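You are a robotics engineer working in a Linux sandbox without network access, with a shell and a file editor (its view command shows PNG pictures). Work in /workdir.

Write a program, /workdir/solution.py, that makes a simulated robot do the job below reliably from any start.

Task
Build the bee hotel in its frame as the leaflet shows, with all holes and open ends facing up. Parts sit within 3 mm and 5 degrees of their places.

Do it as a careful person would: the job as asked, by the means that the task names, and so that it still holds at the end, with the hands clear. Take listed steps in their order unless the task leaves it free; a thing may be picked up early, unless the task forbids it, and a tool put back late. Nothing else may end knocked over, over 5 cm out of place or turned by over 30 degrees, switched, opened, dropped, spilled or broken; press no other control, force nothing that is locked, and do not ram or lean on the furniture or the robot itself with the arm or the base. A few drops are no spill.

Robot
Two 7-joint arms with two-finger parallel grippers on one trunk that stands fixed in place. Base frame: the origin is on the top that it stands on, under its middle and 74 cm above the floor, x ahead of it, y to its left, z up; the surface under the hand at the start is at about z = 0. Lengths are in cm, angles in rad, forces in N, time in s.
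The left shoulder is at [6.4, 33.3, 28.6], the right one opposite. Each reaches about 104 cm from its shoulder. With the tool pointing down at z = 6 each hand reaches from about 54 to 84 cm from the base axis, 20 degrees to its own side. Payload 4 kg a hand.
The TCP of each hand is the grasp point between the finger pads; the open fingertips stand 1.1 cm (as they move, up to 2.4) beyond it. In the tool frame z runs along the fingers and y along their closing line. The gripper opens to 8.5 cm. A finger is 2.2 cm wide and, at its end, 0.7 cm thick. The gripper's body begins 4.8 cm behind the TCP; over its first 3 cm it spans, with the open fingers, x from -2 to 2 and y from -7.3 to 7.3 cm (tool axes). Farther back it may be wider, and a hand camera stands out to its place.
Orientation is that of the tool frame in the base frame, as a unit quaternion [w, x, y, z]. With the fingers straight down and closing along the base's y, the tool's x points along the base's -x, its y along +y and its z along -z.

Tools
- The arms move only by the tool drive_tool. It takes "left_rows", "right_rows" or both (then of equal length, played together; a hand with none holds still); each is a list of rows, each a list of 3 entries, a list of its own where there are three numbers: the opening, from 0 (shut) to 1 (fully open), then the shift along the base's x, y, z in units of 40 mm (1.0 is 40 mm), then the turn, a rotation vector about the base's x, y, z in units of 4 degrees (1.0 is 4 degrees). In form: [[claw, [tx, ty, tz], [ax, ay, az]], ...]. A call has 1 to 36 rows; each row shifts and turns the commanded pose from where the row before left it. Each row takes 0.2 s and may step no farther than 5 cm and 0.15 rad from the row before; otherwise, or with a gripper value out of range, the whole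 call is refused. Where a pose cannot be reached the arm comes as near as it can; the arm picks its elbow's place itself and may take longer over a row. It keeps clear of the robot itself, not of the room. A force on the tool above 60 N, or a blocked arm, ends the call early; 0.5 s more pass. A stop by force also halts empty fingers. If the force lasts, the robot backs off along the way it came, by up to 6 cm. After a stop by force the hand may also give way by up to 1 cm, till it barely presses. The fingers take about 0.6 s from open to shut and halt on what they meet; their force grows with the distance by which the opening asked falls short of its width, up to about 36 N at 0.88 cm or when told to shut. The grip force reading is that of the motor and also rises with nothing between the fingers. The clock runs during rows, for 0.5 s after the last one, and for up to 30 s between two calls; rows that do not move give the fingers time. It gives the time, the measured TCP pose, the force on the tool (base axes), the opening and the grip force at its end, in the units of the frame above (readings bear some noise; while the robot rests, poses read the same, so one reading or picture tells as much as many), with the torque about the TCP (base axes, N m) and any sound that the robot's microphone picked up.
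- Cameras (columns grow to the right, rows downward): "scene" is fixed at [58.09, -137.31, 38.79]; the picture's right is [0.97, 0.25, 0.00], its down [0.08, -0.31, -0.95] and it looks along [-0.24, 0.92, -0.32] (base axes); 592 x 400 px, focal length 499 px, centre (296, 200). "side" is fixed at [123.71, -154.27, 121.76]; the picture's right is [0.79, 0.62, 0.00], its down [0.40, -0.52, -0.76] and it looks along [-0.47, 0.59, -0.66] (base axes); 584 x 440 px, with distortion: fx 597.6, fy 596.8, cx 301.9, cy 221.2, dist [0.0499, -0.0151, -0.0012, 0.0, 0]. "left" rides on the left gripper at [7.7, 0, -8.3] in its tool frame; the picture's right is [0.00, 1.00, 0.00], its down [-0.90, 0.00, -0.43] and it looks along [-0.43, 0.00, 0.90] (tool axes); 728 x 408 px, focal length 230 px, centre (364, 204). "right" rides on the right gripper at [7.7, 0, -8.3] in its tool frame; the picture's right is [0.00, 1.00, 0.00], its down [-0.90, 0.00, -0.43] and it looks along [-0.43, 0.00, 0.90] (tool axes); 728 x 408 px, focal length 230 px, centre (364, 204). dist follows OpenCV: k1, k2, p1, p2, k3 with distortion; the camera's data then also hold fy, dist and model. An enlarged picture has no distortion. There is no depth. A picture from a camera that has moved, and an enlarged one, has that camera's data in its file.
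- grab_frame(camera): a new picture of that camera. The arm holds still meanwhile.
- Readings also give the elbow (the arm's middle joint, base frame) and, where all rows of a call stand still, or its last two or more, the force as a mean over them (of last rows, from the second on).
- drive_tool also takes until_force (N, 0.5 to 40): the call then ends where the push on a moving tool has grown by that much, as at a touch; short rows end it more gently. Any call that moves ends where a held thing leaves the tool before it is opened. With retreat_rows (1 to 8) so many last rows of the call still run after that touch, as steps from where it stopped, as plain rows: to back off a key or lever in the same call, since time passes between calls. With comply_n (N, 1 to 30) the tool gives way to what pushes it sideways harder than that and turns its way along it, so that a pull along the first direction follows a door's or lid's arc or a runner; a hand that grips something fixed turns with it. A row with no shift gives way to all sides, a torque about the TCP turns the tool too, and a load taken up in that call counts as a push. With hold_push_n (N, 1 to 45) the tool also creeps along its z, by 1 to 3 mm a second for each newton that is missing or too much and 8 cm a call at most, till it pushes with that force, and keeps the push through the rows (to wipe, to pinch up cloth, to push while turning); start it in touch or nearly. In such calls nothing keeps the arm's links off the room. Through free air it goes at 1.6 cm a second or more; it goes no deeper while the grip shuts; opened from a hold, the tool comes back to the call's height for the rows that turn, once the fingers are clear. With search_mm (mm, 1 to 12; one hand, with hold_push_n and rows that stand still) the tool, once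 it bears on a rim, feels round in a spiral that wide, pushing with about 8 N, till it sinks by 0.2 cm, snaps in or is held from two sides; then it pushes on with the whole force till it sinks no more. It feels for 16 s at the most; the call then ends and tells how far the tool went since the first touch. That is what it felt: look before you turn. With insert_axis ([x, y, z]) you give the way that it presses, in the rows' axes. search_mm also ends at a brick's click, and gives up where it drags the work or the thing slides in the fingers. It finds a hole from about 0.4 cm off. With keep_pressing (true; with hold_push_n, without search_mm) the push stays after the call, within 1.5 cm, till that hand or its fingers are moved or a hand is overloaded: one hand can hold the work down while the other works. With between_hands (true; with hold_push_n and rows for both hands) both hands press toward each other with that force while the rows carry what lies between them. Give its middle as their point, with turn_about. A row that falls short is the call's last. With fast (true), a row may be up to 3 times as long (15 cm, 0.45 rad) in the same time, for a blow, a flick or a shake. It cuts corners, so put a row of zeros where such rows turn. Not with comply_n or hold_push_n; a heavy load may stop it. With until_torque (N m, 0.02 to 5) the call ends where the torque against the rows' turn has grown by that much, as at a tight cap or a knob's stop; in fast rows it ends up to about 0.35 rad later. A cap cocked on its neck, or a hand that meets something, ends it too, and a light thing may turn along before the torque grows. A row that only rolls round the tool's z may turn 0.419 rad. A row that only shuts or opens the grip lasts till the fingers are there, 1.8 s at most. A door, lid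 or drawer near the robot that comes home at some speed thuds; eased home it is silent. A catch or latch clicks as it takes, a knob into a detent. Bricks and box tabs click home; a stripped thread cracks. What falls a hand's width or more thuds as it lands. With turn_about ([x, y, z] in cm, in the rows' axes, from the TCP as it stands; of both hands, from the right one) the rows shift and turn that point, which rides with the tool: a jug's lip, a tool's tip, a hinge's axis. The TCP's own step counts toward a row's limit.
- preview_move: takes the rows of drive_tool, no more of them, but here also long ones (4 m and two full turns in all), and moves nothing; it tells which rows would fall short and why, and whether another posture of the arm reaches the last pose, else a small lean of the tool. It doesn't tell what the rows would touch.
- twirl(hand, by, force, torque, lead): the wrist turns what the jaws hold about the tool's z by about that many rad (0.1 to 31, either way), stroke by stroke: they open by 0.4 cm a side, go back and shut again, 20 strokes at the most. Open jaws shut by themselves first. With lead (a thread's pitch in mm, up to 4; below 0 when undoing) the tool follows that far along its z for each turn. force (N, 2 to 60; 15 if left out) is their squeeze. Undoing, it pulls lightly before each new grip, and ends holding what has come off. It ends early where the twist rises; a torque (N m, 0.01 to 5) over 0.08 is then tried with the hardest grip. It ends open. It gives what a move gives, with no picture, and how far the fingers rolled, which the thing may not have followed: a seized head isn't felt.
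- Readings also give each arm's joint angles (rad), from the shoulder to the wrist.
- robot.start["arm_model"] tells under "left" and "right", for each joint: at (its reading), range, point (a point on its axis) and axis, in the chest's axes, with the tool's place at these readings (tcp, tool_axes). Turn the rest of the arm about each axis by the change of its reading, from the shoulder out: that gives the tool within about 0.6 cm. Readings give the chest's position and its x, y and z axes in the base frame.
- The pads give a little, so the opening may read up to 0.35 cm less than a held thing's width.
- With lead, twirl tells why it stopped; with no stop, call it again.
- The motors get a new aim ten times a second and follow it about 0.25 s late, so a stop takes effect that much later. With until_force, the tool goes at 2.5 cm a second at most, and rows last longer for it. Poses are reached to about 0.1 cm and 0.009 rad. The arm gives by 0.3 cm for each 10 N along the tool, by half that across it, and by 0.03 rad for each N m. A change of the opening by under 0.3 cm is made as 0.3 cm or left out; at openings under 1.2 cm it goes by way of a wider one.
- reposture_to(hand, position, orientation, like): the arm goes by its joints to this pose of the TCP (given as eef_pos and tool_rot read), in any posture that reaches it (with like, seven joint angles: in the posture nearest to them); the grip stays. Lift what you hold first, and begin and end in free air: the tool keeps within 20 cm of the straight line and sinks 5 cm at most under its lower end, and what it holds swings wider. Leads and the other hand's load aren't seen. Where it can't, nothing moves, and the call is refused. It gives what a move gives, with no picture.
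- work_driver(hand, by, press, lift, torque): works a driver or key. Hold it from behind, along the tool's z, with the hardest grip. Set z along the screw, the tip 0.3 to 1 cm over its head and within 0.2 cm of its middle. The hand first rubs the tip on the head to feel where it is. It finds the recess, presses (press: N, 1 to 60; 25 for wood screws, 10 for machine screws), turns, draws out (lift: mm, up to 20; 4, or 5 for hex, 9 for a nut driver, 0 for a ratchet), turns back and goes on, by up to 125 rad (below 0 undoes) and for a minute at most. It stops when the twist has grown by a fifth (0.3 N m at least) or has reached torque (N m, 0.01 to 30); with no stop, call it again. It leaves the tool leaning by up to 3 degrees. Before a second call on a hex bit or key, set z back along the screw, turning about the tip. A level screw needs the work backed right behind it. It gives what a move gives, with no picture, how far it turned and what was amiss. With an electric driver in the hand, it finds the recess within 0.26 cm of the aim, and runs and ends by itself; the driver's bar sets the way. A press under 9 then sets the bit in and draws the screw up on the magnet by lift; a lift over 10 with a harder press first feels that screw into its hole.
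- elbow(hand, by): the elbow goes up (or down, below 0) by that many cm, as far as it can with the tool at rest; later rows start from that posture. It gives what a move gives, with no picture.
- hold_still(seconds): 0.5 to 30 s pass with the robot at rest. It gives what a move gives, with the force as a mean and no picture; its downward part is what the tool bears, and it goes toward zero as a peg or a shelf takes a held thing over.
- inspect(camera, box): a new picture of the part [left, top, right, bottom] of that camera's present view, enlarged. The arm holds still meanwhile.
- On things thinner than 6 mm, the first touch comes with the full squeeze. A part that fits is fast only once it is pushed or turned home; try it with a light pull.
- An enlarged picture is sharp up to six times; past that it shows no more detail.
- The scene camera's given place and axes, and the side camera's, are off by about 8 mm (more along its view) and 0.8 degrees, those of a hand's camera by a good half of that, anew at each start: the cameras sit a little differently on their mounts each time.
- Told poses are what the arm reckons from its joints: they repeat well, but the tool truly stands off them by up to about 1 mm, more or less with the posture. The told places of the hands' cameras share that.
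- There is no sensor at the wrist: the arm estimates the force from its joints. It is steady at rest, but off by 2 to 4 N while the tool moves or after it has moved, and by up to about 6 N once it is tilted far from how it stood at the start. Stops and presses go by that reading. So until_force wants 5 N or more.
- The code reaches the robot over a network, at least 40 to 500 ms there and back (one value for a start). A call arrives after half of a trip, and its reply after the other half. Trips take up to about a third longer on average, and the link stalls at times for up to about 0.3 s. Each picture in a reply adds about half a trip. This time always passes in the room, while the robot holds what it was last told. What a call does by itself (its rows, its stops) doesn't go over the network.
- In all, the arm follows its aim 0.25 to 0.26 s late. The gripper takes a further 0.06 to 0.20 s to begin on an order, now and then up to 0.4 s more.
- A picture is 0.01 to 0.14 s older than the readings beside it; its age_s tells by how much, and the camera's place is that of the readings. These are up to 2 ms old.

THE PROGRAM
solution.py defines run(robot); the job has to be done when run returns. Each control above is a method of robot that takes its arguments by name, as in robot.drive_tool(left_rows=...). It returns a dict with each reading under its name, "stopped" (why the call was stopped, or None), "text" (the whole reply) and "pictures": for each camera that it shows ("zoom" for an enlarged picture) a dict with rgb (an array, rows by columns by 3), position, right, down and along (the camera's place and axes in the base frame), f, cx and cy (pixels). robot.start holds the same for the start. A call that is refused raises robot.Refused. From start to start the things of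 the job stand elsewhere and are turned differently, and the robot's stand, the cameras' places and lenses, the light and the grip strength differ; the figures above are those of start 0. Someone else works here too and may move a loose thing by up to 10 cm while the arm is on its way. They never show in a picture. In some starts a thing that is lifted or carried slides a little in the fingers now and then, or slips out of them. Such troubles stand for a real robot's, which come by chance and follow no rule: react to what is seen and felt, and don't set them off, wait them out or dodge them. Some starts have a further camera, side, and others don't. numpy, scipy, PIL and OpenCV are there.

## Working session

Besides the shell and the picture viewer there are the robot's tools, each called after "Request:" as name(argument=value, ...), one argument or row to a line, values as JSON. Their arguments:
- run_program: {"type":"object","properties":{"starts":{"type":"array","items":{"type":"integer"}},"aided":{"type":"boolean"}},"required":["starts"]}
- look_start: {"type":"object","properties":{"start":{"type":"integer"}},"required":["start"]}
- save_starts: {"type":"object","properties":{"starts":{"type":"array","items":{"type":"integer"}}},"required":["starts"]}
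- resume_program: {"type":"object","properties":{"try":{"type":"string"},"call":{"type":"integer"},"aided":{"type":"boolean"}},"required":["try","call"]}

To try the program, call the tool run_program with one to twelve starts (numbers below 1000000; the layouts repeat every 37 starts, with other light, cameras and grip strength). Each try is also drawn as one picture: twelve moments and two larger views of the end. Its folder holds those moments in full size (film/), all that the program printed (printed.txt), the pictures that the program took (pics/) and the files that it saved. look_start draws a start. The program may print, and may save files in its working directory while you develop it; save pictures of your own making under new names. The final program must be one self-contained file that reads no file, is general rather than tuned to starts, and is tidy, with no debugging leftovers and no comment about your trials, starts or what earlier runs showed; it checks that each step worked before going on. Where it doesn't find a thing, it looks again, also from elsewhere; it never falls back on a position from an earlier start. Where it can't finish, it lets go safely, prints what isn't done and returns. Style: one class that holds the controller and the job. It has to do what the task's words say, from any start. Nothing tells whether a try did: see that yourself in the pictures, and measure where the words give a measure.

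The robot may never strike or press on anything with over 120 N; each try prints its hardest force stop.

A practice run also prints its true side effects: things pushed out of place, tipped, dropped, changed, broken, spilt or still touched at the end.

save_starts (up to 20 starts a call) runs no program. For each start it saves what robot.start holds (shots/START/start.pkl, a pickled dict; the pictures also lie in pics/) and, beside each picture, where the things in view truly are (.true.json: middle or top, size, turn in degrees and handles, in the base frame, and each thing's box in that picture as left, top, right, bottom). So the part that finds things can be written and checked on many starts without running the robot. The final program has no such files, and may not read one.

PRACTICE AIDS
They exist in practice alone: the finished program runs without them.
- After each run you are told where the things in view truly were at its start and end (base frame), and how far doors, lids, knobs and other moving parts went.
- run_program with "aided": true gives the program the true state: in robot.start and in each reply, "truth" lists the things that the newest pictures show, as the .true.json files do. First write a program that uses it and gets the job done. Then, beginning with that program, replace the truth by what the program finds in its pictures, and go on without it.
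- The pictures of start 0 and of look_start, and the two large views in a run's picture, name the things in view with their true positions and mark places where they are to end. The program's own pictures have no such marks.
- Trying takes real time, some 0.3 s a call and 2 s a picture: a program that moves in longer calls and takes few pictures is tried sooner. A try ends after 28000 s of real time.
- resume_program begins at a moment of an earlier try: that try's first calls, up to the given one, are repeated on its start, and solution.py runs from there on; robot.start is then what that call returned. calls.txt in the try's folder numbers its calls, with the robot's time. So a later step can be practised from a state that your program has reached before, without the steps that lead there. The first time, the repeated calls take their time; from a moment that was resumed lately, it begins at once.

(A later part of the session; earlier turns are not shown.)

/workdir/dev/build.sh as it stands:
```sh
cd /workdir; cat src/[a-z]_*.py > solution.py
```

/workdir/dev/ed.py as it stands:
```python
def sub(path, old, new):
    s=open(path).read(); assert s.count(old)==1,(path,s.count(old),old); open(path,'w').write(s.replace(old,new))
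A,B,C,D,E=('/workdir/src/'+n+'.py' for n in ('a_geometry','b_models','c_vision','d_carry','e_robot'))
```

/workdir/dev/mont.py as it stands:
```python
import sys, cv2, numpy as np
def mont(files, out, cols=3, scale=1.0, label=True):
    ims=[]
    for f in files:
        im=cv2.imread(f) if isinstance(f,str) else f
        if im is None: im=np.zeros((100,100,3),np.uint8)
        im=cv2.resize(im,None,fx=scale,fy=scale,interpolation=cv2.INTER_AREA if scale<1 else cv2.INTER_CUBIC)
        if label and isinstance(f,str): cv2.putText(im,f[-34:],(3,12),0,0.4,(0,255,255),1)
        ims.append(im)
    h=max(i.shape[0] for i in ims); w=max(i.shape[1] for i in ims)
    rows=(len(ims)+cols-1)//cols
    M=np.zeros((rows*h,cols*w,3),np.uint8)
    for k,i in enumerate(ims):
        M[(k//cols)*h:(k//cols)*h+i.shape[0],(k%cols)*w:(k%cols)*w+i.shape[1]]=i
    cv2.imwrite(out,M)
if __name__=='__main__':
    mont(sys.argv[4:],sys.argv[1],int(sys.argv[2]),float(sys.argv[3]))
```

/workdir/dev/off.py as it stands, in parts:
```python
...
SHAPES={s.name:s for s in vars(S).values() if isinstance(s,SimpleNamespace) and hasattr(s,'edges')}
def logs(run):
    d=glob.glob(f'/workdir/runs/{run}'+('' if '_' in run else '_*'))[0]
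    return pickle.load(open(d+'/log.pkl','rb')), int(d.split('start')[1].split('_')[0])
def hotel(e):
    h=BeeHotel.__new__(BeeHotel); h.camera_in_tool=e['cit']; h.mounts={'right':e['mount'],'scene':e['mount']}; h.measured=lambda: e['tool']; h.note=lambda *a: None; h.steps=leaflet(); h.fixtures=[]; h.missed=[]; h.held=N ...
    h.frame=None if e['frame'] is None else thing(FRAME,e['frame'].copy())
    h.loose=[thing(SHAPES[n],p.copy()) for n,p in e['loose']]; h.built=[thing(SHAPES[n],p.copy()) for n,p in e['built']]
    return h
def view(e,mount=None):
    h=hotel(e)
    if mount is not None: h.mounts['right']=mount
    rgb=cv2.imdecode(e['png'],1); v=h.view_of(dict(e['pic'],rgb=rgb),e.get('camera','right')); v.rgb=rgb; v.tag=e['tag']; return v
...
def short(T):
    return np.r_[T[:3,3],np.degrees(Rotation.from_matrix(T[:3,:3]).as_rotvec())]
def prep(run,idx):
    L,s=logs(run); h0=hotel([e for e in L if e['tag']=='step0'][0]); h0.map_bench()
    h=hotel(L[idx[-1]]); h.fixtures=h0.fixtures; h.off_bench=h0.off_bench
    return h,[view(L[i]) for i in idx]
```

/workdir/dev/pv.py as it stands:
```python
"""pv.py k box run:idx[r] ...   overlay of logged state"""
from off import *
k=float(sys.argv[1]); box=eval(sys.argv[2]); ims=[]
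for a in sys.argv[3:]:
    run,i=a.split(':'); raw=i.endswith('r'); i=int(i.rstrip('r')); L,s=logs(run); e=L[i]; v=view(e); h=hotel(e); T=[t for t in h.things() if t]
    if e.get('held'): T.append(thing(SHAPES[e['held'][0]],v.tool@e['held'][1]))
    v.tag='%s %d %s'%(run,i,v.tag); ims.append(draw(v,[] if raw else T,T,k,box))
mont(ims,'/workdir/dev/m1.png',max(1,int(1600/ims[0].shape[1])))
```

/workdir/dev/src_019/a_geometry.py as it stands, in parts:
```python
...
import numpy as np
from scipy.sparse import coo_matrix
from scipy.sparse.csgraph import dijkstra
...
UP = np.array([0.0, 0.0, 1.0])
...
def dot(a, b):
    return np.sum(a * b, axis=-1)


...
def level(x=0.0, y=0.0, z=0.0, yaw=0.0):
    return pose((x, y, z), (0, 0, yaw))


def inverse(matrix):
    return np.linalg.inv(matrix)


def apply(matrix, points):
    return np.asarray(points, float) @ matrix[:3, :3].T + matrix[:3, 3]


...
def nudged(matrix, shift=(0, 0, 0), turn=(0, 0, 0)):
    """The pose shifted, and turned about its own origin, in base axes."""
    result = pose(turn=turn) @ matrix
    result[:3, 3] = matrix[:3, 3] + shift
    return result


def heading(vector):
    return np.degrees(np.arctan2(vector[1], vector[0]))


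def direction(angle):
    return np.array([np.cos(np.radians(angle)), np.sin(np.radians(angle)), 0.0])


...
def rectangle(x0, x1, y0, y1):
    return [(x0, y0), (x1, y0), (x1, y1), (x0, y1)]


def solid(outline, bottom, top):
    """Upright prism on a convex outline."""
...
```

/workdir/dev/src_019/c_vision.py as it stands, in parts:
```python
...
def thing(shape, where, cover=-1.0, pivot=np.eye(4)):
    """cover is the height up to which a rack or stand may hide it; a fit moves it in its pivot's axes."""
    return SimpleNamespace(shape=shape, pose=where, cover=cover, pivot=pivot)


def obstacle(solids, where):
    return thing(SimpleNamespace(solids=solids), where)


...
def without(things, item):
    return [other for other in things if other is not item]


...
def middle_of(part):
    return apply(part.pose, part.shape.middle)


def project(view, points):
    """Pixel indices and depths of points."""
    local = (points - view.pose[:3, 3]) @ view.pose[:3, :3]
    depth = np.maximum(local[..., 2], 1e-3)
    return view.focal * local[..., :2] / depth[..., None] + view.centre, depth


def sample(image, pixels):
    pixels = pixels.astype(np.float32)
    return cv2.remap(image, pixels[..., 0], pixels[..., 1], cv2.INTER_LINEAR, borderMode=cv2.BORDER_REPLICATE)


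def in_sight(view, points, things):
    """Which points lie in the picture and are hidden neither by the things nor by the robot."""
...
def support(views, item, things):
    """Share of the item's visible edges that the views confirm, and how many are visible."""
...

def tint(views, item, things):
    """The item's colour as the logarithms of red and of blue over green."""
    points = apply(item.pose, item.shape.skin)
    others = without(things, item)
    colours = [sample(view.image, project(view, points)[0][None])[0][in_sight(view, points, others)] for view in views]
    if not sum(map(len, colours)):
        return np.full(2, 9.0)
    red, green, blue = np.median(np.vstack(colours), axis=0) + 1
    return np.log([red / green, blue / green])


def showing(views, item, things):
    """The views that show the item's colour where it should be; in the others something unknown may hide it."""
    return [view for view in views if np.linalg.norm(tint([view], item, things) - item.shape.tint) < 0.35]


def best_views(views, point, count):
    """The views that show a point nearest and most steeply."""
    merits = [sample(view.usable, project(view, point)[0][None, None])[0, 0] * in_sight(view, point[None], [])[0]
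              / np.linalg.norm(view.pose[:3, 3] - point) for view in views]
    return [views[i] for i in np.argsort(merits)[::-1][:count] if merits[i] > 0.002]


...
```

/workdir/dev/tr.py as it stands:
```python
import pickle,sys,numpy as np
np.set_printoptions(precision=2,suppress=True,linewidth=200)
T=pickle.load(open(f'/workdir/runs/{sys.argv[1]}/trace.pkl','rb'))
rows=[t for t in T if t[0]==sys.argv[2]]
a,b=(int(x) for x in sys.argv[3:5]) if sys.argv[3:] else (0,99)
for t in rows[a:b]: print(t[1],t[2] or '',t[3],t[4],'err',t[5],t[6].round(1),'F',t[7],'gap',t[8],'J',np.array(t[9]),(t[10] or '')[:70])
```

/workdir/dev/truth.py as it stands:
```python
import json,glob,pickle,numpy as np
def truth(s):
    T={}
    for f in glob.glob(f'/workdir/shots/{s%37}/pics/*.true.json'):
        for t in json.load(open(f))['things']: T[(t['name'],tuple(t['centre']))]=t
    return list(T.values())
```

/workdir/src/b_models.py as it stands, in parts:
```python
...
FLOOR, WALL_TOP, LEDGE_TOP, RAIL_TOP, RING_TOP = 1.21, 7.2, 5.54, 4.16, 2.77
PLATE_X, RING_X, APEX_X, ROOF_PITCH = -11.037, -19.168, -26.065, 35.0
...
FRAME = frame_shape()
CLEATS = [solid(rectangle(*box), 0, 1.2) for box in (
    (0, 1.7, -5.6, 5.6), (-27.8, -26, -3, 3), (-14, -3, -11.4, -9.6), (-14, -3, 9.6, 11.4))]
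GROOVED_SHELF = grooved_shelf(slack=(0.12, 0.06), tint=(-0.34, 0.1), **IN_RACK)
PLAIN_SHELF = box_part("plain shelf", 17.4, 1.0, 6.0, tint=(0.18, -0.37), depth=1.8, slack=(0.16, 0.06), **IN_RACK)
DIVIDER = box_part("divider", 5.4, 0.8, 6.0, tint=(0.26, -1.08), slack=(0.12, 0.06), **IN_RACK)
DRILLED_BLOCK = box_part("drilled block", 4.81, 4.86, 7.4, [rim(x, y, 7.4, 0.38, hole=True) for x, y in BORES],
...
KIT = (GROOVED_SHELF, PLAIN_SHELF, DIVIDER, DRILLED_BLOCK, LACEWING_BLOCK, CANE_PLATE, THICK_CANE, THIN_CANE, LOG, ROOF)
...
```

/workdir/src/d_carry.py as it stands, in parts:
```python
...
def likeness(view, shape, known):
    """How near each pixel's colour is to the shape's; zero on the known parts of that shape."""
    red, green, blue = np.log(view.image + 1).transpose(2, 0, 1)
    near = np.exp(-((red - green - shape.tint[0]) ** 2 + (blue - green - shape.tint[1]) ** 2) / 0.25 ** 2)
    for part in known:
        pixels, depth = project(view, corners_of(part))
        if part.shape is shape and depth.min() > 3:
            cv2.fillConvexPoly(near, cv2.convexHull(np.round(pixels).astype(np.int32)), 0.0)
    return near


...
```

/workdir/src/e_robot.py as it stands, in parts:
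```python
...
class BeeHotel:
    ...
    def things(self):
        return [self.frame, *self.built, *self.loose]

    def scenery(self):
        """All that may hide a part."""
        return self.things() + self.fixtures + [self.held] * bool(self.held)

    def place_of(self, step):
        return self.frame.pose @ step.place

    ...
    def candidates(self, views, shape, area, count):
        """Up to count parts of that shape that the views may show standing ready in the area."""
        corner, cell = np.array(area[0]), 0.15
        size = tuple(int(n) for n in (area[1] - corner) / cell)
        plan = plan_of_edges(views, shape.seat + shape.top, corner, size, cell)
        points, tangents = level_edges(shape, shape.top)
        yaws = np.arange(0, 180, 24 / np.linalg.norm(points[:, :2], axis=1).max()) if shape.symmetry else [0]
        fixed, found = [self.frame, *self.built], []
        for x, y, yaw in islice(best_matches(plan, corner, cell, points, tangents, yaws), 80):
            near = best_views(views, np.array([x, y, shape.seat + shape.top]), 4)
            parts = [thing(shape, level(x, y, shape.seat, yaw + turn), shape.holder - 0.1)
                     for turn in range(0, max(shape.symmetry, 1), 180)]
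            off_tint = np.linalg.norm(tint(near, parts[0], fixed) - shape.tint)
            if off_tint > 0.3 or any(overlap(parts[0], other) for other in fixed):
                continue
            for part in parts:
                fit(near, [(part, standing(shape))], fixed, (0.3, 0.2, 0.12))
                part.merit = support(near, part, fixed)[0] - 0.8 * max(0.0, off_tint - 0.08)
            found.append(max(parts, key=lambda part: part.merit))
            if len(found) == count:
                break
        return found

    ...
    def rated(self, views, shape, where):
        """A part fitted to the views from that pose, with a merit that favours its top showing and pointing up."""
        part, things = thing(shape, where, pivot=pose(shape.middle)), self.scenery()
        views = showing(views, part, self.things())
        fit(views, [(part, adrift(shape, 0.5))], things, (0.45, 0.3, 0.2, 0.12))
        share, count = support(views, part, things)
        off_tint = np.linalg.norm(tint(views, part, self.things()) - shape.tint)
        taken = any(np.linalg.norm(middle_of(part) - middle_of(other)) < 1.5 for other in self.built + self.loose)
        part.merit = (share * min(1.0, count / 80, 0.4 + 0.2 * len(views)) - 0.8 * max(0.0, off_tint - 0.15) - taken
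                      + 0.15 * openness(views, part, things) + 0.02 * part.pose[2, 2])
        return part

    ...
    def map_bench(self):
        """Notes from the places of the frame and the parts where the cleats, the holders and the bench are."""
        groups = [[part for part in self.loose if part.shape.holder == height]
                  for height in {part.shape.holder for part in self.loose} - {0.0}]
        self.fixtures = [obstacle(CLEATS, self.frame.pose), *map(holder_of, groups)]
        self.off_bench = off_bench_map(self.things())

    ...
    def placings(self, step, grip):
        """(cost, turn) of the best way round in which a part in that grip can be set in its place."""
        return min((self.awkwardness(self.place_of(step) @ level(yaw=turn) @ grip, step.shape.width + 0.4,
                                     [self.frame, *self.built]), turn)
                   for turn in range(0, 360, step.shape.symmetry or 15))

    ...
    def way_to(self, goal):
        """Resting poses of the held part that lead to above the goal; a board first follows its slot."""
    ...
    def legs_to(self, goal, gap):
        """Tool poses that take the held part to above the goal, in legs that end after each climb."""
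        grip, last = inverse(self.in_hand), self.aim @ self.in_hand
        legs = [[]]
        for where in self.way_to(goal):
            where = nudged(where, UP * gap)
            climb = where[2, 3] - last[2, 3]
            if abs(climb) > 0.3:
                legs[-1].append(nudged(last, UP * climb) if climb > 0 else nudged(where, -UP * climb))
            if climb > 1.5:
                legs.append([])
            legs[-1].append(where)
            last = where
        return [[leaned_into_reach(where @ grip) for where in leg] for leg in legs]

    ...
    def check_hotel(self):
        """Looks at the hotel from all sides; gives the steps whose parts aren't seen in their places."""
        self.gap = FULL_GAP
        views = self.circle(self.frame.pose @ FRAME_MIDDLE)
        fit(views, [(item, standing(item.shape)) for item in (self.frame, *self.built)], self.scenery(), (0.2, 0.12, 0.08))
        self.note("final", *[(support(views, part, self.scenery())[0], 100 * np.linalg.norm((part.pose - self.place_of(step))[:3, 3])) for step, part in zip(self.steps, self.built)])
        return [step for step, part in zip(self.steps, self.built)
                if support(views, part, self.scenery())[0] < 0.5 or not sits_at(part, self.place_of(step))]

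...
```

View /workdir/dev/m1.png

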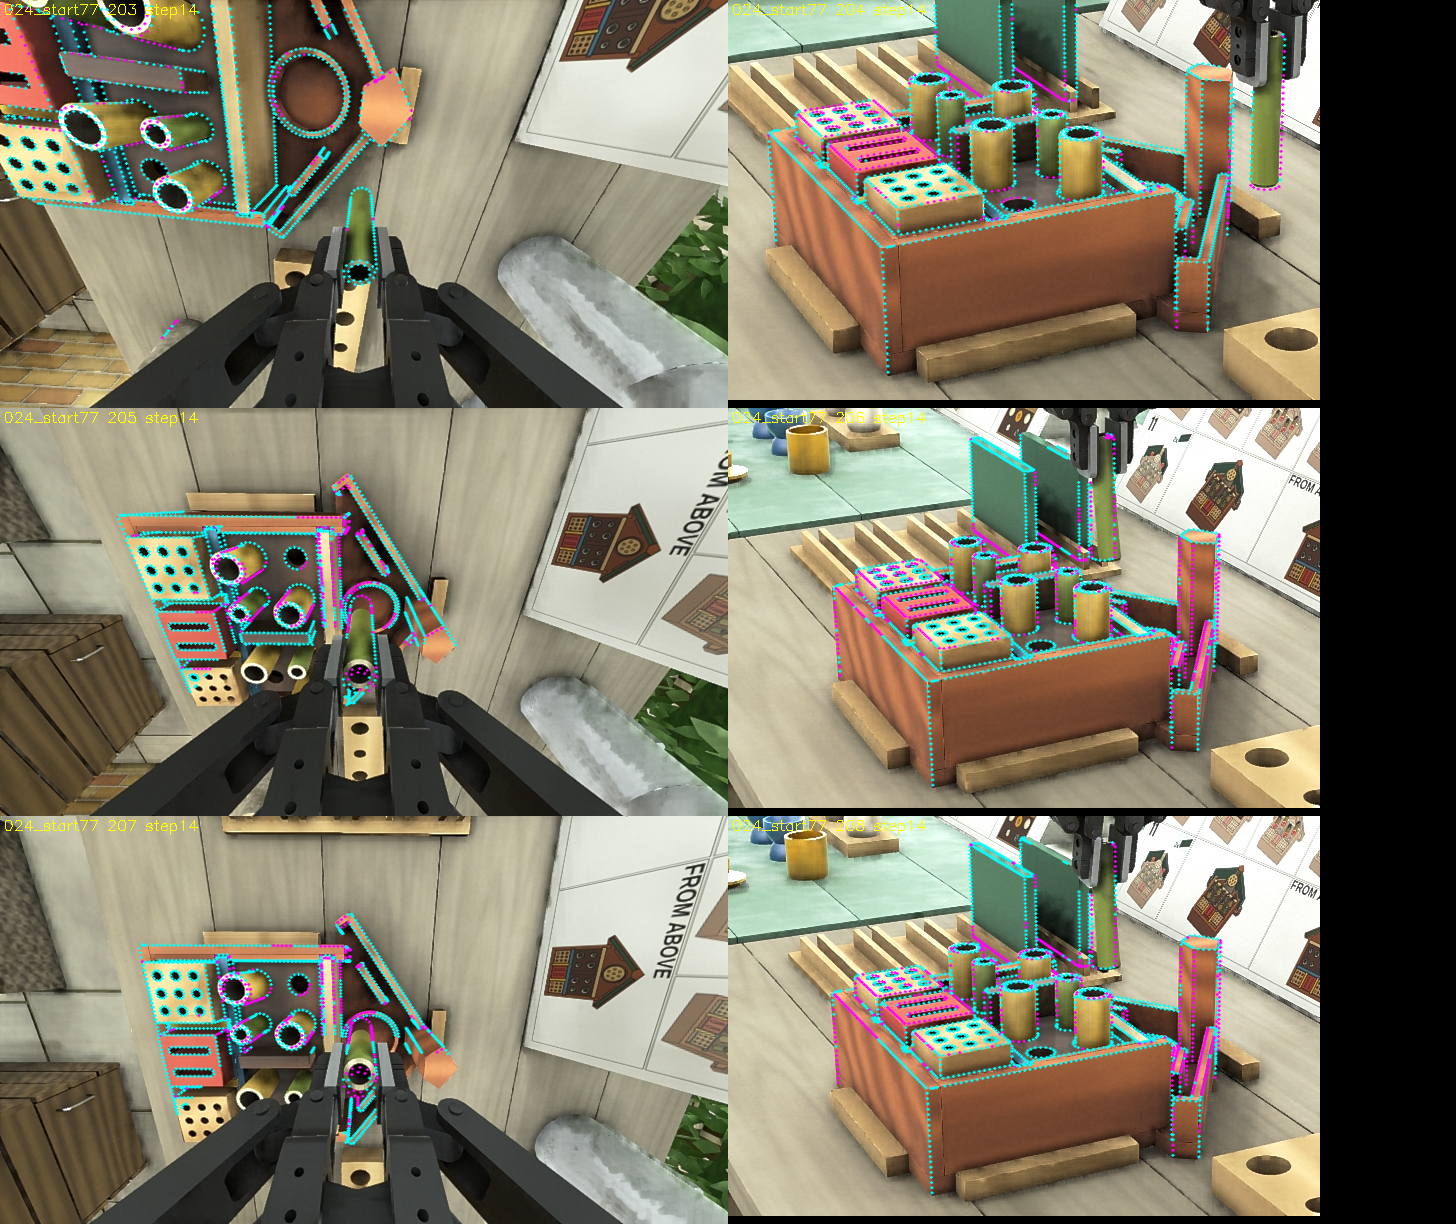

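```bash
cd /workdir/dev; python tr.py 024_start77 step14 4 14 | cut -c1-230; cat > t22.py <<'E'
from off import *
run='024_start77'
L,s=logs(run)
for i in (200,204,206):
    h,_=prep(run,[i+1 if i==200 else i]); e=L[i+1] if i==200 else L[i]
    e=L[i+1] if i!=204 else L[i]
    h.held=thing(SHAPES[e['held'][0]],np.eye(4)); h.in_hand=e['held'][1]; h.aim=L[i]['tool']
    st=h.steps[14]; turn=level(yaw=h.placings(st,inverse(h.in_hand))[1])
    legs=h.legs_to(h.place_of(st)@turn,1.3)
    print(i,short(h.aim@h.in_hand))
    for leg in legs:
        print('  leg',[tuple(np.round(np.r_[(inverse(h.frame.pose)@p@h.in_hand)[:3,3],heading(p[:,0])],1)) for p in leg][-16:].__repr__().replace('np.float64',''))
E
python t22.py
```

```text
3 {'until_force': 15} 985.5 [28.94, -17.86, 12.47] err [-0.    0.05 -0.05] [ 0.   0.  -0.1] F [1.8, -1.0, -3.5] gap 1.68 J [ 1.03  0.25  0.54  2.33 -0.23  0.61  0.2 ] 
47 {'until_force': 15} 1003.6 [29.0, -42.08, 14.12] err [-0.01  0.   -0.04] [-0.2 -0.1  0.2] F [0.9, 0.3, -1.6] gap 1.68 J [ 0.74  0.34  1.41  2.39 -0.5   0.76 -0.42] 
21 {'until_force': 15} 1014.9 [34.95, -52.08, 17.2] err [-0.05  0.   -0.01] [-0.2 -0.   0.3] F [0.7, -2.2, -2.1] gap 1.68 J [ 0.32  0.48  1.25  2.06 -0.55  0.99 -0.35] 
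14 {'until_force': 15} 1022.9 [34.93, -51.7, 17.02] err [-0.03  0.02 -0.11] [0.  0.  0.1] F [1.7, 0.1, -2.5] gap 1.68 J [ 0.59  0.49  1.39  2.16 -0.49  0.8  -0.49] 
12 {'until_force': 15} 1030.3 [34.99, -51.34, 17.0] err [ 0.02  0.05 -0.06] [0.1 0.  0. ] F [0.8, 0.6, -2.4] gap 1.68 J [ 0.79  0.58  1.5   2.23 -0.48  0.69 -0.59] 
11 {'until_force': 15} 1037.4 [34.96, -51.16, 16.68] err [-0.01  0.03 -0.08] [0.1 0.  0.1] F [2.2, 2.0, -1.2] gap 1.68 J [ 0.87  0.64  1.52  2.27 -0.48  0.62 -0.65] 
5 {'until_force': 15} 1041.8 [37.96, -54.14, 19.62] err [-0.01  0.05 -0.04] [0.1 0.  0.1] F [2.1, 0.2, -1.3] gap 1.68 J [ 0.77  0.64  1.53  2.12 -0.45  0.73 -0.62] 
2 {'until_force': 15} 1044.1 [40.18, -54.43, 19.54] err [-0.03  0.05 -0.12] [0.  0.1 0. ] F [-0.5, 2.4, -1.4] gap 1.68 J [ 0.72  0.68  1.48  2.06 -0.47  0.76 -0.64] 
7 {'until_force': 10} 1047.7 [40.45, -54.57, 15.15] err [-0.01  0.   -0.12] [-0.   0.1 -0. ] F [1.0, 1.8, 1.7] gap 1.68 J [ 0.66  0.74  1.35  2.12 -0.56  0.62 -0.62] 
2 {'until_force': 20} 1049.6 [40.5, -54.57, 15.37] err [ 0.02  0.01 -0.07] [0.1 0.1 0.1] F [1.1, 1.7, -0.2] gap 1.68 J [ 0.66  0.73  1.35  2.12 -0.55  0.62 -0.62] 
200 [ 28.887 -17.932  -0.03   -0.      0.     -0.093]
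  leg [((-24.2), (31.0), (3.8), (29.9))]
  leg [((-24.1), (14.0), (1.3), (-36.7)), ((-24.1), (14.0), (1.3), (-43.3)), ((-24.1), (14.0), (1.3), (-50.0)), ((-24.1), (14.0), (1.3), (-56.7)), ((-24.1), (14.0), (1.3), (-63.3)), ((-24.1), (14.0), (1.3), (-70.0)), ((-24.1), (14.0), (1.3), (-76.6)), ((-24.1), (14.0), (1.3), (-83.3)), ((-24.1), (13.0), (1.3), (-83.3)), ((-24.1), (12.0), (1.3), (-83.3)), ((-24.1), (11.0), (1.3), (-83.3)), ((-24.1), (10.0), (1.3), (-83.3)), ((-24.1), (9.0), (1.3), (-83.3)), ((-24.1), (8.0), (1.3), (-83.3)), ((-24.1), (7.0), (1.3), (-83.3)), ((-24.1), (7.0), (5.5), (-83.3))]
  leg [((-23.1), (6.0), (5.5), (-83.3)), ((-22.1), (5.0), (5.5), (-83.3)), ((-21.1), (4.0), (5.5), (-83.3)), ((-20.1), (3.0), (5.5), (-83.3)), ((-19.1), (2.0), (5.5), (-83.3)), ((-19.1), (2.0), (1.8), (-83.3)), ((-19.1), (2.0), (1.8), (-90.0)), ((-19.1), (2.0), (1.3), (-90.0)), ((-19.1), (1.0), (1.3), (-90.0)), ((-19.1), (-0.0), (1.3), (-90.0)), ((-19.1), (-1.0), (1.3), (-90.0)), ((-19.1), (-2.0), (1.3), (-90.0)), ((-19.1), (-2.0), (2.3), (-90.0)), ((-18.1), (-3.0), (2.3), (-90.0)), ((-18.1), (-3.0), (8.5), (-90.0))]
  leg [((-17.1), (-4.0), (8.5), (-90.0)), ((-16.1), (-5.0), (8.5), (-90.0)), ((-15.1), (-6.0), (8.5), (-90.0)), ((-15.1), (-6.0), (11.4), (-90.0))]
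  leg [((-14.1), (-6.0), (11.4), (-90.0)), ((-12.9), (-6.3), (11.4), (-90.0))]
204 [  29.004  -41.984    5.393   -0.42    -0.171 -113.108]
  leg [((-24.1), (7.0), (5.4), (-83.1)), ((-24.1), (7.0), (1.3), (-83.1)), ((-24.1), (7.0), (1.3), (-79.0)), ((-24.1), (7.0), (1.3), (-75.0)), ((-24.1), (7.0), (5.5), (-75.0))]
  leg [((-23.1), (6.0), (5.5), (-75.0)), ((-22.1), (5.0), (5.5), (-75.0)), ((-21.1), (4.0), (5.5), (-75.0)), ((-20.1), (3.0), (5.5), (-75.0)), ((-19.1), (2.0), (5.5), (-75.0)), ((-19.1), (2.0), (1.7), (-75.0)), ((-19.1), (1.0), (1.7), (-75.0)), ((-19.1), (-0.0), (1.7), (-75.0)), ((-19.1), (-1.0), (1.7), (-75.0)), ((-19.1), (-2.0), (1.7), (-75.0)), ((-19.1), (-2.0), (2.2), (-75.0)), ((-18.1), (-3.0), (2.2), (-75.0)), ((-18.1), (-3.0), (8.5), (-75.0))]
  leg [((-17.1), (-4.0), (8.5), (-75.0)), ((-16.1), (-5.0), (8.5), (-75.0)), ((-15.1), (-6.0), (8.5), (-75.0)), ((-14.1), (-6.0), (8.5), (-75.0)), ((-14.1), (-6.0), (11.4), (-75.0))]
  leg [((-12.9), (-6.3), (11.4), (-75.0))]
206 [  34.945  -50.75     8.703    6.209   11.464 -119.239]
  leg [((-19.1), (-2.0), (1.3), (6.8)), ((-19.1), (-2.0), (1.8), (6.8)), ((-19.1), (-2.0), (1.8), (13.8)), ((-19.1), (-2.0), (1.8), (20.7)), ((-19.1), (-2.0), (1.8), (27.6)), ((-19.1), (-2.0), (1.8), (34.6)), ((-19.1), (-2.0), (1.8), (41.5)), ((-19.1), (-2.0), (1.6), (48.4)), ((-19.1), (-2.0), (1.6), (55.4)), ((-19.1), (-2.0), (1.6), (62.3)), ((-19.1), (-2.0), (1.7), (69.2)), ((-19.1), (-2.0), (1.7), (76.1)), ((-19.1), (-2.0), (1.6), (83.1)), ((-19.1), (-2.0), (1.6), (90.0)), ((-19.1), (-2.0), (1.3), (90.0)), ((-19.1), (-2.0), (5.5), (90.0))]
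  leg [((-18.1), (-3.0), (5.5), (90.0)), ((-18.1), (-3.0), (8.5), (90.0))]
  leg [((-17.1), (-4.0), (8.5), (90.0)), ((-16.1), (-5.0), (8.5), (90.0)), ((-15.1), (-6.0), (8.5), (90.0)), ((-14.1), (-6.0), (8.5), (90.0)), ((-14.1), (-6.0), (11.4), (90.0))]
  leg [((-12.9), (-6.3), (11.4), (90.0))]
```

```bash
cd /workdir/runs; for d in 01[4-9]_* 02[04]_*; do [ -f $d/notes.txt ] && awk -v d=$d '/== step/{s=$3} /LOST/{printf "%s step %s %s\n", d, s, $0}' $d/notes.txt; done; ls -d 01[4-9]_* 02[04]_* | wc -l; grep -h final */notes.txt | grep -o '([0-9.]*,' | tr -d '(,' | sort -n | head -12 | tr '\n' ' '
```

```text
015_start3 step 0 LOST LookupError('the grooved shelf slipped out of the fingers') stopped in row 4 (right hand): the held thing left the tool; the commanded pose is now the measured one [ 41.5  -78.98  10.43] #13
015_start4 step 7 LOST LookupError('the cane plate slipped out of the fingers') stopped in row 15 (right hand): the held thing left the tool; the commanded pose is now the measured one [ 41.85 -48.79  15.5 ] #60
015_start7 step 2 LOST LookupError('the divider slipped out of the fingers') stopped in row 4 (right hand): the held thing left the tool; the commanded pose is now the measured one [ 46.52 -83.7   10.36] #25
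015_start7 step 4 LOST LookupError('the drilled block slipped out of the fingers') stopped in row 4 (right hand): the held thing left the tool; the commanded pose is now the measured one [ 58.08 -39.37  11.78] #43
015_start7 step 5 LOST LookupError('the drilled block slipped out of the fingers') None [ 49.35 -43.19  19.78] #65
015_start7 step 10 LOST LookupError('the thick cane slipped out of the fingers') stopped in row 3 (right hand): the held thing left the tool; the commanded pose is now the measured one [34.99 -7.87 19.93] #103
015_start7 step 12 LOST LookupError('the thin cane slipped out of the fingers') stopped in row 14 (right hand): the held thing left the tool; the commanded pose is now the measured one [ 40.23 -37.98  20.65] #135
015_start8 step 0 LOST LookupError('the grooved shelf slipped out of the fingers') stopped in row 4 (right hand): the held thing left the tool; the commanded pose is now the measured one [ 41.62 -78.92  10.32] #13
016_start3 step 14 LOST LookupError('the thin cane slipped out of the fingers') stopped in row 14 (right hand): the held thing left the tool; the commanded pose is now the measured one [ 41.21 -37.15  20.52] #148
016_start5 step 0 LOST LookupError('the grooved shelf slipped out of the fingers') stopped in row 4 (right hand): the held thing left the tool; the commanded pose is now the measured one [ 41.59 -78.96  10.35] #14
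016_start5 step 1 LOST LookupError('the plain shelf slipped out of the fingers') stopped in row 4 (right hand): the held thing left the tool; the commanded pose is now the measured one [ 36.48 -78.85  10.79] #37
016_start7 step 7 LOST LookupError('the cane plate slipped out of the fingers') stopped in row 8 (right hand): the held thing left the tool; the commanded pose is now the measured one [ 53.16 -70.11  15.6 ] #85
016_start7 step 7 LOST LookupError('the cane plate slipped out of the fingers') stopped in row 7 (right hand): the held thing left the tool; the commanded pose is now the measured one [ 51.81 -66.6   15.4 ] #91
016_start7 step 10 LOST LookupError('the thick cane slipped out of the fingers') stopped in row 11 (right hand): the held thing left the tool; the commanded pose is now the measured one [ 42.25 -27.45  20.75] #144
016_start8 step 2 LOST LookupError('the divider slipped out of the fingers') stopped in row 12 (right hand): the held thing left the tool; the commanded pose is now the measured one [ 50.77 -61.71  17.74] #48
017_start5 step 4 LOST LookupError('the drilled block slipped out of the fingers') stopped in row 7 (right hand): the held thing left the tool; the commanded pose is now the measured one [27.18 -0.82  9.77] #66
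017_start7 step 1 LOST LookupError('the plain shelf slipped out of the fingers') stopped in row 3 (right hand): the held thing left the tool; the commanded pose is now the measured one [ 36.6  -78.92  10.03] #25
018_start3 step 5 LOST [ 19.62 -36.44  10.02] #93
018_start8 step 6 LOST [43.36 -8.11 10.07] #146
019_start48 step 14 LOST [ 34.86 -12.08  12.57] #206
019_start48 step 17 LOST [ 22.4  -74.43  12.03] #263
019_start53 step 1 LOST [ 31.99 -65.92  11.71] #33
53
0.49 0.55 0.57 0.57 0.59 0.59 0.59 0.62 0.62 0.62 0.63 0.64 
```

```bash
cd /workdir/dev; cp -r ../src src_024; cat > e1.py <<'E'
from ed import *
sub(B,'''CLEATS = [solid(rectangle(*box), 0, 1.2) for box in (
    (0, 1.7, -5.6, 5.6), (-27.8, -26, -3, 3), (-14, -3, -11.4, -9.6), (-14, -3, 9.6, 11.4))]
''','''CLEATS = [solid(rectangle(*box), 0, 1.2) for box in (
    (0, 1.7, -5.6, 5.6), (-27.8, -26, -3, 3), (-14, -3, -11.4, -9.6), (-14, -3, 9.6, 11.4))]
FLOOR_AND_RING = [solid([(-0.5, -9.2), (-0.5, 9.2), (-19.0, 9.2), (-25.5, 0), (-19.0, -9.2)], 0, FLOOR),
                  solid([(RING_X, 0) + 3.139 * direction(a)[:2] for a in range(0, 360, 30)], 0, RING_TOP)]
''')
sub(E,'obstacle(CLEATS, self.frame.pose)','obstacle(CLEATS + FLOOR_AND_RING, self.frame.pose)')
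sub(A,'from scipy.sparse import coo_matrix','from scipy.ndimage import grey_closing\nfrom scipy.sparse import coo_matrix')
sub(E,'''        """Tool poses that take the held part to above the goal, in legs that end after each climb."""
        grip, last = inverse(self.in_hand), self.aim @ self.in_hand
        legs = [[]]
        for where in self.way_to(goal):
            where = nudged(where, UP * gap)
''','''        """Tool poses that take the held part to above the goal, without short dips, in legs that end after each climb."""
        grip, last, way = inverse(self.in_hand), self.aim @ self.in_hand, self.way_to(goal)
        levels = grey_closing([last[2, 3]] + [where[2, 3] + gap for where in way], size=9, mode="nearest")[1:]
        legs = [[]]
        for where, height in zip(way, levels):
            where = nudged(where, UP * (height - where[2, 3]))
''')
sub(E,'if support(views, part, self.scenery())[0] < 0.5 or not','if support(views, part, self.scenery())[0] < 0.4 or not')
E
python e1.py; sh build.sh; python t22.py | cut -c1-700; python pv.py 1 None 023_start6:53r 023_start6:54r 023_start6:55r 023_start6:56r
```

```text
200 [ 28.887 -17.932  -0.03   -0.      0.     -0.093]
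  leg [((-24.2), (31.0), (3.8), (29.9))]
  leg [((-24.1), (14.0), (1.3), (-50.0)), ((-24.1), (14.0), (1.3), (-56.7)), ((-24.1), (14.0), (1.3), (-63.3)), ((-24.1), (14.0), (1.3), (-70.0)), ((-24.1), (14.0), (1.3), (-76.6)), ((-24.1), (14.0), (1.3), (-83.3)), ((-24.1), (14.0), (1.3), (-90.0)), ((-24.1), (13.0), (1.3), (-90.0)), ((-24.1), (12.0), (1.3), (-90.0)), ((-24.1), (11.0), (1.3), (-90.0)), ((-24.1), (10.0), (1.3), (-90.0)), ((-25.1), (9.0), (1.3), (-90.0)), ((-25.1), (8.0), (1.3), (-90.0)), ((-25.1), (7.0), (1.3), (-90.0)), ((-25.1), (6.0), (1.3), (-90.0)), ((-25.1), (6.0), (5.5), (-90.0))]
  leg [((-24.1), (5.0), (5.5), (-90.0)), ((-23.1), (4.0), (5.5), (-90.0)), ((-22.1), (3.0), (5.5), (-90.0)), ((-21.1), (2.0), (5.5), (-90.0)), ((-20.1), (1.0), (5.5), (-90.0)), ((-19.1), (-0.0), (5.5), (-90.0)), ((-18.1), (-1.0), (5.5), (-90.0)), ((-18.1), (-2.0), (5.5), (-90.0)), ((-18.1), (-3.0), (5.5), (-90.0)), ((-18.1), (-3.0), (8.5), (-90.0))]
  leg [((-17.1), (-4.0), (8.5), (-90.0)), ((-16.1), (-5.0), (8.5), (-90.0)), ((-15.1), (-6.0), (8.5), (-90.0)), ((-15.1), (-6.0), (11.4), (-90.0))]
  leg [((-14.1), (-6.0), (11.4), (-90.0)), ((-12.9), (-6.3), (11.4), (-90.0))]
204 [  29.004  -41.984    5.393   -0.42    -0.171 -113.108]
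  leg [((-24.1), (7.0), (5.5), (-83.1)), ((-24.1), (7.0), (5.5), (-79.0)), ((-24.1), (7.0), (5.5), (-75.0)), ((-23.1), (6.0), (5.5), (-75.0)), ((-22.1), (5.0), (5.5), (-75.0)), ((-21.1), (4.0), (5.5), (-75.0)), ((-20.1), (3.0), (5.5), (-75.0)), ((-19.1), (2.0), (5.5), (-75.0)), ((-18.1), (1.0), (5.5), (-75.0)), ((-18.1), (-0.0), (5.5), (-75.0)), ((-18.1), (-1.0), (5.5), (-75.0)), ((-18.1), (-2.0), (5.5), (-75.0)), ((-18.1), (-3.0), (5.5), (-75.0)), ((-18.1), (-3.0), (8.5), (-75.0))]
  leg [((-17.1), (-4.0), (8.5), (-75.0)), ((-16.1), (-5.0), (8.5), (-75.0)), ((-15.1), (-6.0), (8.5), (-75.0)), ((-14.1), (-6.0), (8.5), (-75.0)), ((-14.1), (-6.0), (11.4), (-75.0))]
  leg [((-12.9), (-6.3), (11.4), (-75.0))]
206 [  34.945  -50.75     8.703    6.209   11.464 -119.239]
  leg [((-18.1), (-2.0), (4.0), (6.8)), ((-18.1), (-2.0), (4.0), (13.8)), ((-18.1), (-2.0), (4.0), (20.7)), ((-18.1), (-2.0), (4.0), (27.6)), ((-18.1), (-2.0), (4.0), (34.6)), ((-18.1), (-2.0), (4.0), (41.5)), ((-18.1), (-2.0), (4.0), (48.4)), ((-18.1), (-2.0), (4.0), (55.4)), ((-18.1), (-2.0), (4.0), (62.3)), ((-18.1), (-2.0), (4.0), (69.2)), ((-18.1), (-2.0), (4.0), (76.1)), ((-18.1), (-2.0), (4.0), (83.1)), ((-18.1), (-2.0), (4.0), (90.0)), ((-18.1), (-2.0), (5.5), (90.0)), ((-18.1), (-3.0), (5.5), (90.0)), ((-18.1), (-3.0), (8.5), (90.0))]
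  leg [((-17.1), (-4.0), (8.5), (90.0)), ((-16.1), (-5.0), (8.5), (90.0)), ((-15.1), (-6.0), (8.5), (90.0)), ((-14.1), (-6.0), (8.5), (90.0)), ((-14.1), (-6.0), (11.4), (90.0))]
  leg [((-12.9), (-6.3), (11.4), (90.0))]
```

View /workdir/dev/m1.png

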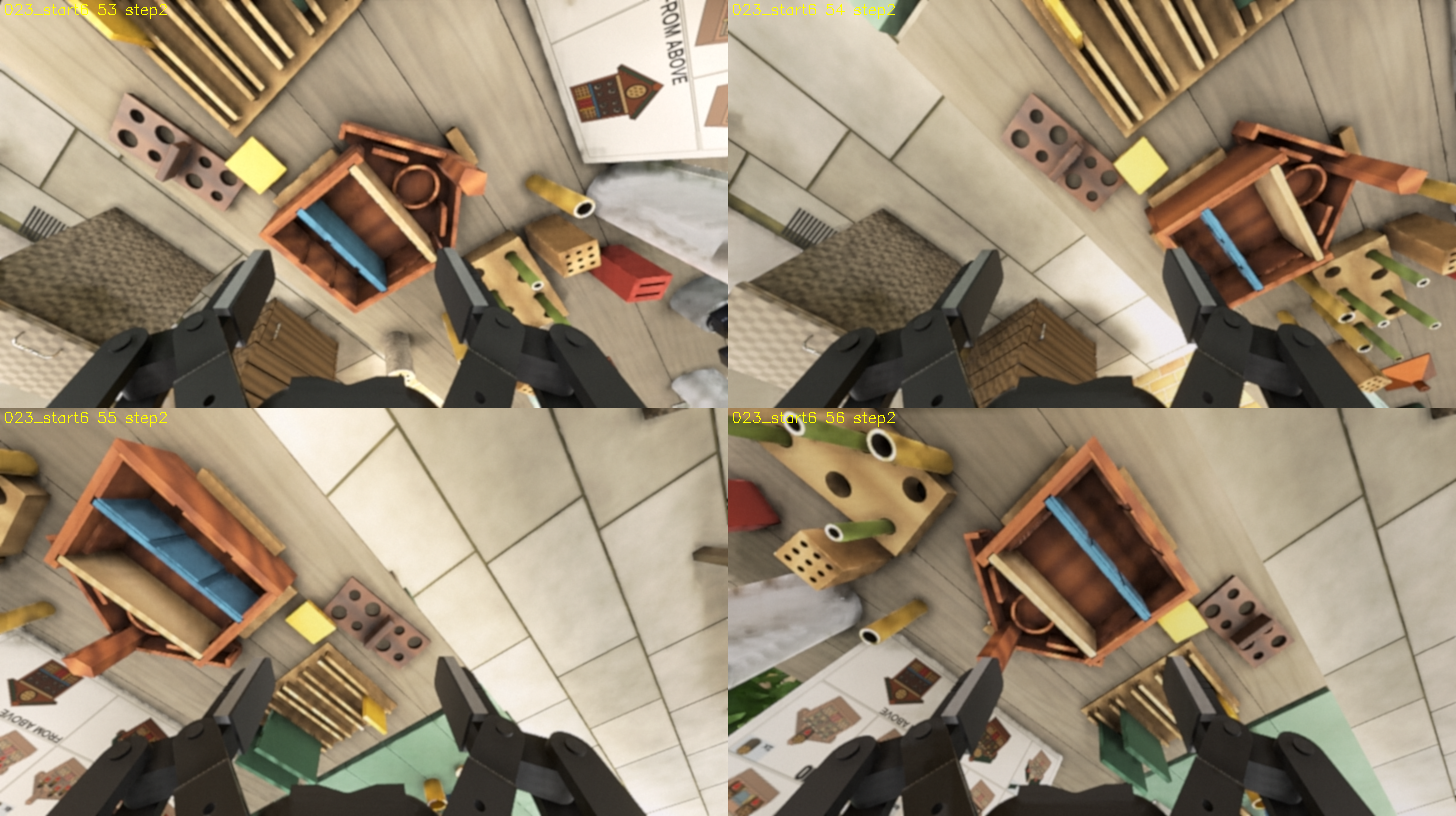

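```bash
cd /workdir/dev; cat > t23.py <<'E'
from off import *
h,V=prep('023_start6',[53,54,55,56])
for v,(u,w) in zip(V,[(255,165),(1141-728,165),(310,622-408),(1181-728,625-408)]):
    c=v.image[w,u]+1; print(c,np.log([c[0]/c[1],c[2]/c[1]]))
# tint of side and top faces of all the parts against brightness
for run in ('024_start43','024_start55','024_start74','024_start76','023_start6'):
    L,s=logs(run); h=hotel([e for e in L if e['tag']=='step0'][0]); V=[view(e) for e in L if e['tag']=='survey' and e['camera']=='right']
    print(run)
    for sh in KIT:
        p=[x for x in h.loose if x.shape is sh][0]; out=[]
        for pts in (sh.skin,[(x*sh.length,0.0 if sh.width<2 else 0.42*sh.width,sh.height) for x in (-.3,-.1,.1,.3)]):
            P=apply(p.pose,pts); c=np.vstack([sample(v.image,project(v,P)[0][None])[0][in_sight(v,P,without(h.things(),p))] for v in best_views(V,middle_of(p),4)])
            if len(c): c=np.median(c,0)+1; out.append('%s %s'%(c.round(),np.log([c[0]/c[1],c[2]/c[1]]).round(2)))
        print('   %-15s'%sh.name,sh.tint,*out)
E
python t23.py
```

```text
[256.    252.469 147.829] [ 0.014 -0.535]
[243.238 232.736 140.523] [ 0.044 -0.505]
[248.074 235.079 135.598] [ 0.054 -0.55 ]
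[226.916 217.208 133.92 ] [ 0.044 -0.484]
024_start43
   grooved shelf   (-0.34, 0.1) [ 65. 101. 121.] [-0.44  0.18] [ 86. 121. 135.] [-0.34  0.11]
   plain shelf     (0.18, -0.37) [149. 128.  93.] [ 0.15 -0.33] [193. 183. 149.] [ 0.05 -0.21]
   divider         (0.26, -1.08) [99. 81. 26.] [ 0.2  -1.12] [138. 128.  86.] [ 0.07 -0.4 ]
   drilled block   (0.28, -0.47) [123.  95.  60.] [ 0.25 -0.46] [126.  99.  68.] [ 0.24 -0.38]
   lacewing block  (0.88, -0.22) [99. 38. 30.] [ 0.95 -0.24] [153.  70.  60.] [ 0.77 -0.16]
   cane plate      (0.22, -0.17) [118.  97.  85.] [ 0.2  -0.13] [67. 57. 51.] [ 0.16 -0.1 ]
   thick cane      (0.25, -0.8) [129. 104.  47.] [ 0.22 -0.8 ] [89. 84. 70.] [ 0.06 -0.18]
   thin cane       (-0.04, -0.78) [ 99. 103.  51.] [-0.04 -0.7 ] [150. 141. 110.] [ 0.06 -0.25]
   log             (0.13, -0.28) [192. 177. 128.] [ 0.08 -0.33] [162. 151. 122.] [ 0.07 -0.22]
   roof board      (-0.29, -0.25) [44. 65. 52.] [-0.38 -0.23] [69. 93. 76.] [-0.3 -0.2]
024_start55
   grooved shelf   (-0.34, 0.1) [46. 61. 63.] [-0.29  0.03] [ 72. 107. 117.] [-0.39  0.09]
   plain shelf     (0.18, -0.37) [91. 73. 45.] [ 0.22 -0.48] [207. 168. 111.] [ 0.21 -0.41]
   divider         (0.26, -1.08) [109.  80.  25.] [ 0.3  -1.18] [224. 175.  56.] [ 0.25 -1.13]
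   drilled block   (0.28, -0.47) [161. 118.  69.] [ 0.31 -0.54] [131.  94.  56.] [ 0.33 -0.52]
   lacewing block  (0.88, -0.22) [125.  49.  32.] [ 0.94 -0.42] [181.  73.  53.] [ 0.91 -0.31]
   cane plate      (0.22, -0.17) [109.  85.  65.] [ 0.25 -0.27] [110.  82.  66.] [ 0.29 -0.23]
   thick cane      (0.25, -0.8) [132.  98.  40.] [ 0.3 -0.9] [123. 105.  77.] [ 0.15 -0.31]
   thin cane       (-0.04, -0.78) [74. 72. 28.] [ 0.02 -0.93] [103.  89.  53.] [ 0.14 -0.52]
   log             (0.13, -0.28) [217. 173. 105.] [ 0.23 -0.5 ] [185. 157. 114.] [ 0.17 -0.32]
   roof board      (-0.29, -0.25) [40. 46. 34.] [-0.13 -0.29] [76. 97. 71.] [-0.25 -0.31]
024_start74
   grooved shelf   (-0.34, 0.1) [ 85. 120. 136.] [-0.34  0.13] [54. 43. 33.] [ 0.22 -0.28]
   plain shelf     (0.18, -0.37) [197. 165. 111.] [ 0.18 -0.4 ] [55. 43. 36.] [ 0.25 -0.18]
   divider         (0.26, -1.08) [157. 122.  40.] [ 0.25 -1.11] [81. 63. 26.] [ 0.25 -0.9 ]
   drilled block   (0.28, -0.47) [161. 121.  79.] [ 0.29 -0.43] [76. 65. 52.] [ 0.15 -0.23]
   lacewing block  (0.88, -0.22) [182.  78.  61.] [ 0.85 -0.24] [150. 129. 102.] [ 0.15 -0.23]
   cane plate      (0.22, -0.17) [123.  91.  72.] [ 0.3  -0.23] [135.  95.  73.] [ 0.35 -0.26]
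   thick cane      (0.25, -0.8) [111.  82.  37.] [ 0.3  -0.81] [97. 84. 64.] [ 0.14 -0.28]
   thin cane       (-0.04, -0.78) [102.  99.  58.] [ 0.03 -0.53] [128. 112.  90.] [ 0.13 -0.22]
   log             (0.13, -0.28) [221. 201. 163.] [ 0.09 -0.21] [132. 118.  98.] [ 0.11 -0.18]
   roof board      (-0.29, -0.25) [67. 85. 66.] [-0.24 -0.26] [65. 59. 41.] [ 0.09 -0.37]
024_start76
   grooved shelf   (-0.34, 0.1) [ 89. 119. 129.] [-0.28  0.08] [110. 137. 146.] [-0.22  0.06]
   plain shelf     (0.18, -0.37) [175. 136.  91.] [ 0.25 -0.4 ] [231. 208. 151.] [ 0.11 -0.32]
   divider         (0.26, -1.08) [164. 122.  36.] [ 0.3  -1.21] [198. 169.  77.] [ 0.16 -0.78]
   drilled block   (0.28, -0.47) [165. 119.  70.] [ 0.33 -0.54] [143. 106.  65.] [ 0.3  -0.49]
   lacewing block  (0.88, -0.22) [146.  58.  45.] [ 0.93 -0.24] [161.  64.  48.] [ 0.91 -0.3 ]
   cane plate      (0.22, -0.17) [100.  72.  57.] [ 0.34 -0.24] [105.  77.  59.] [ 0.31 -0.26]
   thick cane      (0.25, -0.8) [147. 108.  47.] [ 0.31 -0.82] [127. 106.  74.] [ 0.18 -0.35]
   thin cane       (-0.04, -0.78) [92. 83. 36.] [ 0.1  -0.83] [116. 101.  49.] [ 0.14 -0.72]
   log             (0.13, -0.28) [153. 126.  92.] [ 0.19 -0.32] [215. 189. 138.] [ 0.13 -0.32]
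   roof board      (-0.29, -0.25) [ 92. 116.  84.] [-0.23 -0.32] [76. 69. 41.] [ 0.1  -0.52]
023_start6
   grooved shelf   (-0.34, 0.1) [ 71.  97. 107.] [-0.31  0.1 ] [120. 179. 201.] [-0.4   0.12]
   plain shelf     (0.18, -0.37) [156. 131.  91.] [ 0.17 -0.36] [220. 206. 166.] [ 0.06 -0.22]
   divider         (0.26, -1.08) [178. 138.  59.] [ 0.26 -0.84] [195. 169.  69.] [ 0.14 -0.89]
   drilled block   (0.28, -0.47) [206. 160. 104.] [ 0.25 -0.43] [184. 153. 108.] [ 0.18 -0.34]
   lacewing block  (0.88, -0.22) [184.  78.  64.] [ 0.86 -0.2 ] [154. 127. 107.] [ 0.19 -0.18]
   cane plate      (0.22, -0.17) [167. 134. 116.] [ 0.23 -0.14] [136. 112.  99.] [ 0.19 -0.13]
   thick cane      (0.25, -0.8) [176. 136.  63.] [ 0.26 -0.77] [129. 107.  83.] [ 0.19 -0.26]
   thin cane       (-0.04, -0.78) [119. 123.  60.] [-0.03 -0.72] [141. 127. 104.] [ 0.11 -0.2 ]
   log             (0.13, -0.28) [189. 170. 141.] [ 0.11 -0.19] [225. 211. 180.] [ 0.06 -0.16]
   roof board      (-0.29, -0.25) [46. 64. 49.] [-0.33 -0.28] [ 87. 119.  94.] [-0.31 -0.23]
```

```bash
cd /workdir/dev; cat > e2.py <<'E'
from ed import *
sub(C,'''def tint(views, item, things):
    """The item's colour as the logarithms of red and of blue over green."""
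''','''def off_tint(colours, shape):
    """How far colours are from a shape's, in logarithms of red and blue over green; bright light makes it paler."""
    tints, own = np.log((colours[..., ::2] + 1) / (colours[..., 1:2] + 1)), np.array(shape.tint)
    strength = np.clip(dot(tints, own) / dot(own, own), np.interp(colours.max(axis=-1), (180, 230), (1, 0.5)), 1)
    return np.linalg.norm(tints - strength[..., None] * own, axis=-1)


def off_colour(views, item, things):
    """How far what the views show at the item is from its colour."""
''')
sub(C,'''    if not sum(map(len, colours)):
        return np.full(2, 9.0)
    red, green, blue = np.median(np.vstack(colours), axis=0) + 1
    return np.log([red / green, blue / green])
''','''    return off_tint(np.median(np.vstack(colours), axis=0), item.shape) if sum(map(len, colours)) else 9.0
''')
sub(C,'if np.linalg.norm(tint([view], item, things) - item.shape.tint) < 0.35]','if off_colour([view], item, things) < 0.35]')
sub(D,'''    red, green, blue = np.log(view.image + 1).transpose(2, 0, 1)
    near = np.exp(-((red - green - shape.tint[0]) ** 2 + (blue - green - shape.tint[1]) ** 2) / 0.25 ** 2)
''','''    near = np.exp(-(off_tint(view.image, shape) / 0.25) ** 2).astype(np.float32)
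''')
sub(E,'''            off_tint = np.linalg.norm(tint(near, parts[0], fixed) - shape.tint)
            if off_tint > 0.3 or''','''            off = off_colour(near, parts[0], fixed)
            if off > 0.3 or''')
sub(E,'0.8 * max(0.0, off_tint - 0.08)','0.8 * max(0.0, off - 0.08)')
sub(E,'        off_tint = np.linalg.norm(tint(views, part, self.things()) - shape.tint)\n','        off = off_colour(views, part, self.things())\n')
sub(E,'0.8 * max(0.0, off_tint - 0.15)','0.8 * max(0.0, off - 0.15)')
E
python e2.py; sh build.sh; cat t16.py; python pv.py 1 None 023_start1:147r 023_start1:149r 023_start4:150r 023_start4:152r 023_start51:132r 023_start51:134r
```

```text
from off import *
for run,idx,sh,spot in (('016_start7',range(145,149),THICK_CANE,(42,-28)),('016_start8',range(49,53),DIVIDER,(50,-62)),('016_start7',range(149,157),THICK_CANE,None),('017_start5',range(67,71),DRILLED_BLOCK,(27,-1)),('017_start7',range(26,30),PLAIN_SHELF,(36.6,-79))):
    h,V=prep(run,idx); h.note=lambda *a: print(*a); t=time.time()
    part=h.locate(V,sh,around(np.array(spot),17) if spot else WORK_AREA); print(run,'%.1fs'%(time.time()-t),'open',openness(V,part,h.scenery()))
    h.loose.append(part); t=time.time(); c,g=h.any_grip(part); print('  grip %.2f %.1fs'%(c,time.time()-t))
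    if g is None: continue
    print('  tool',to_polar(part.pose@g),'tcp in part',g[:3,3],'lean',tilt(g@TOOL_DOWN),'bite',bite(sh,g),'clear',clearance(part.pose@g,gap_for(sh,g),without(h.things(),part)+h.fixtures)); h.loose.pop(); t=time.time()
    s=free_spot(sh,g,h.heights(2.5),3*cv2.blur(h.off_bench,(21,21))); print('  spot',s[:3,3],s[:3,2],to_polar(s@g),'%.1fs'%(time.time()-t))
```

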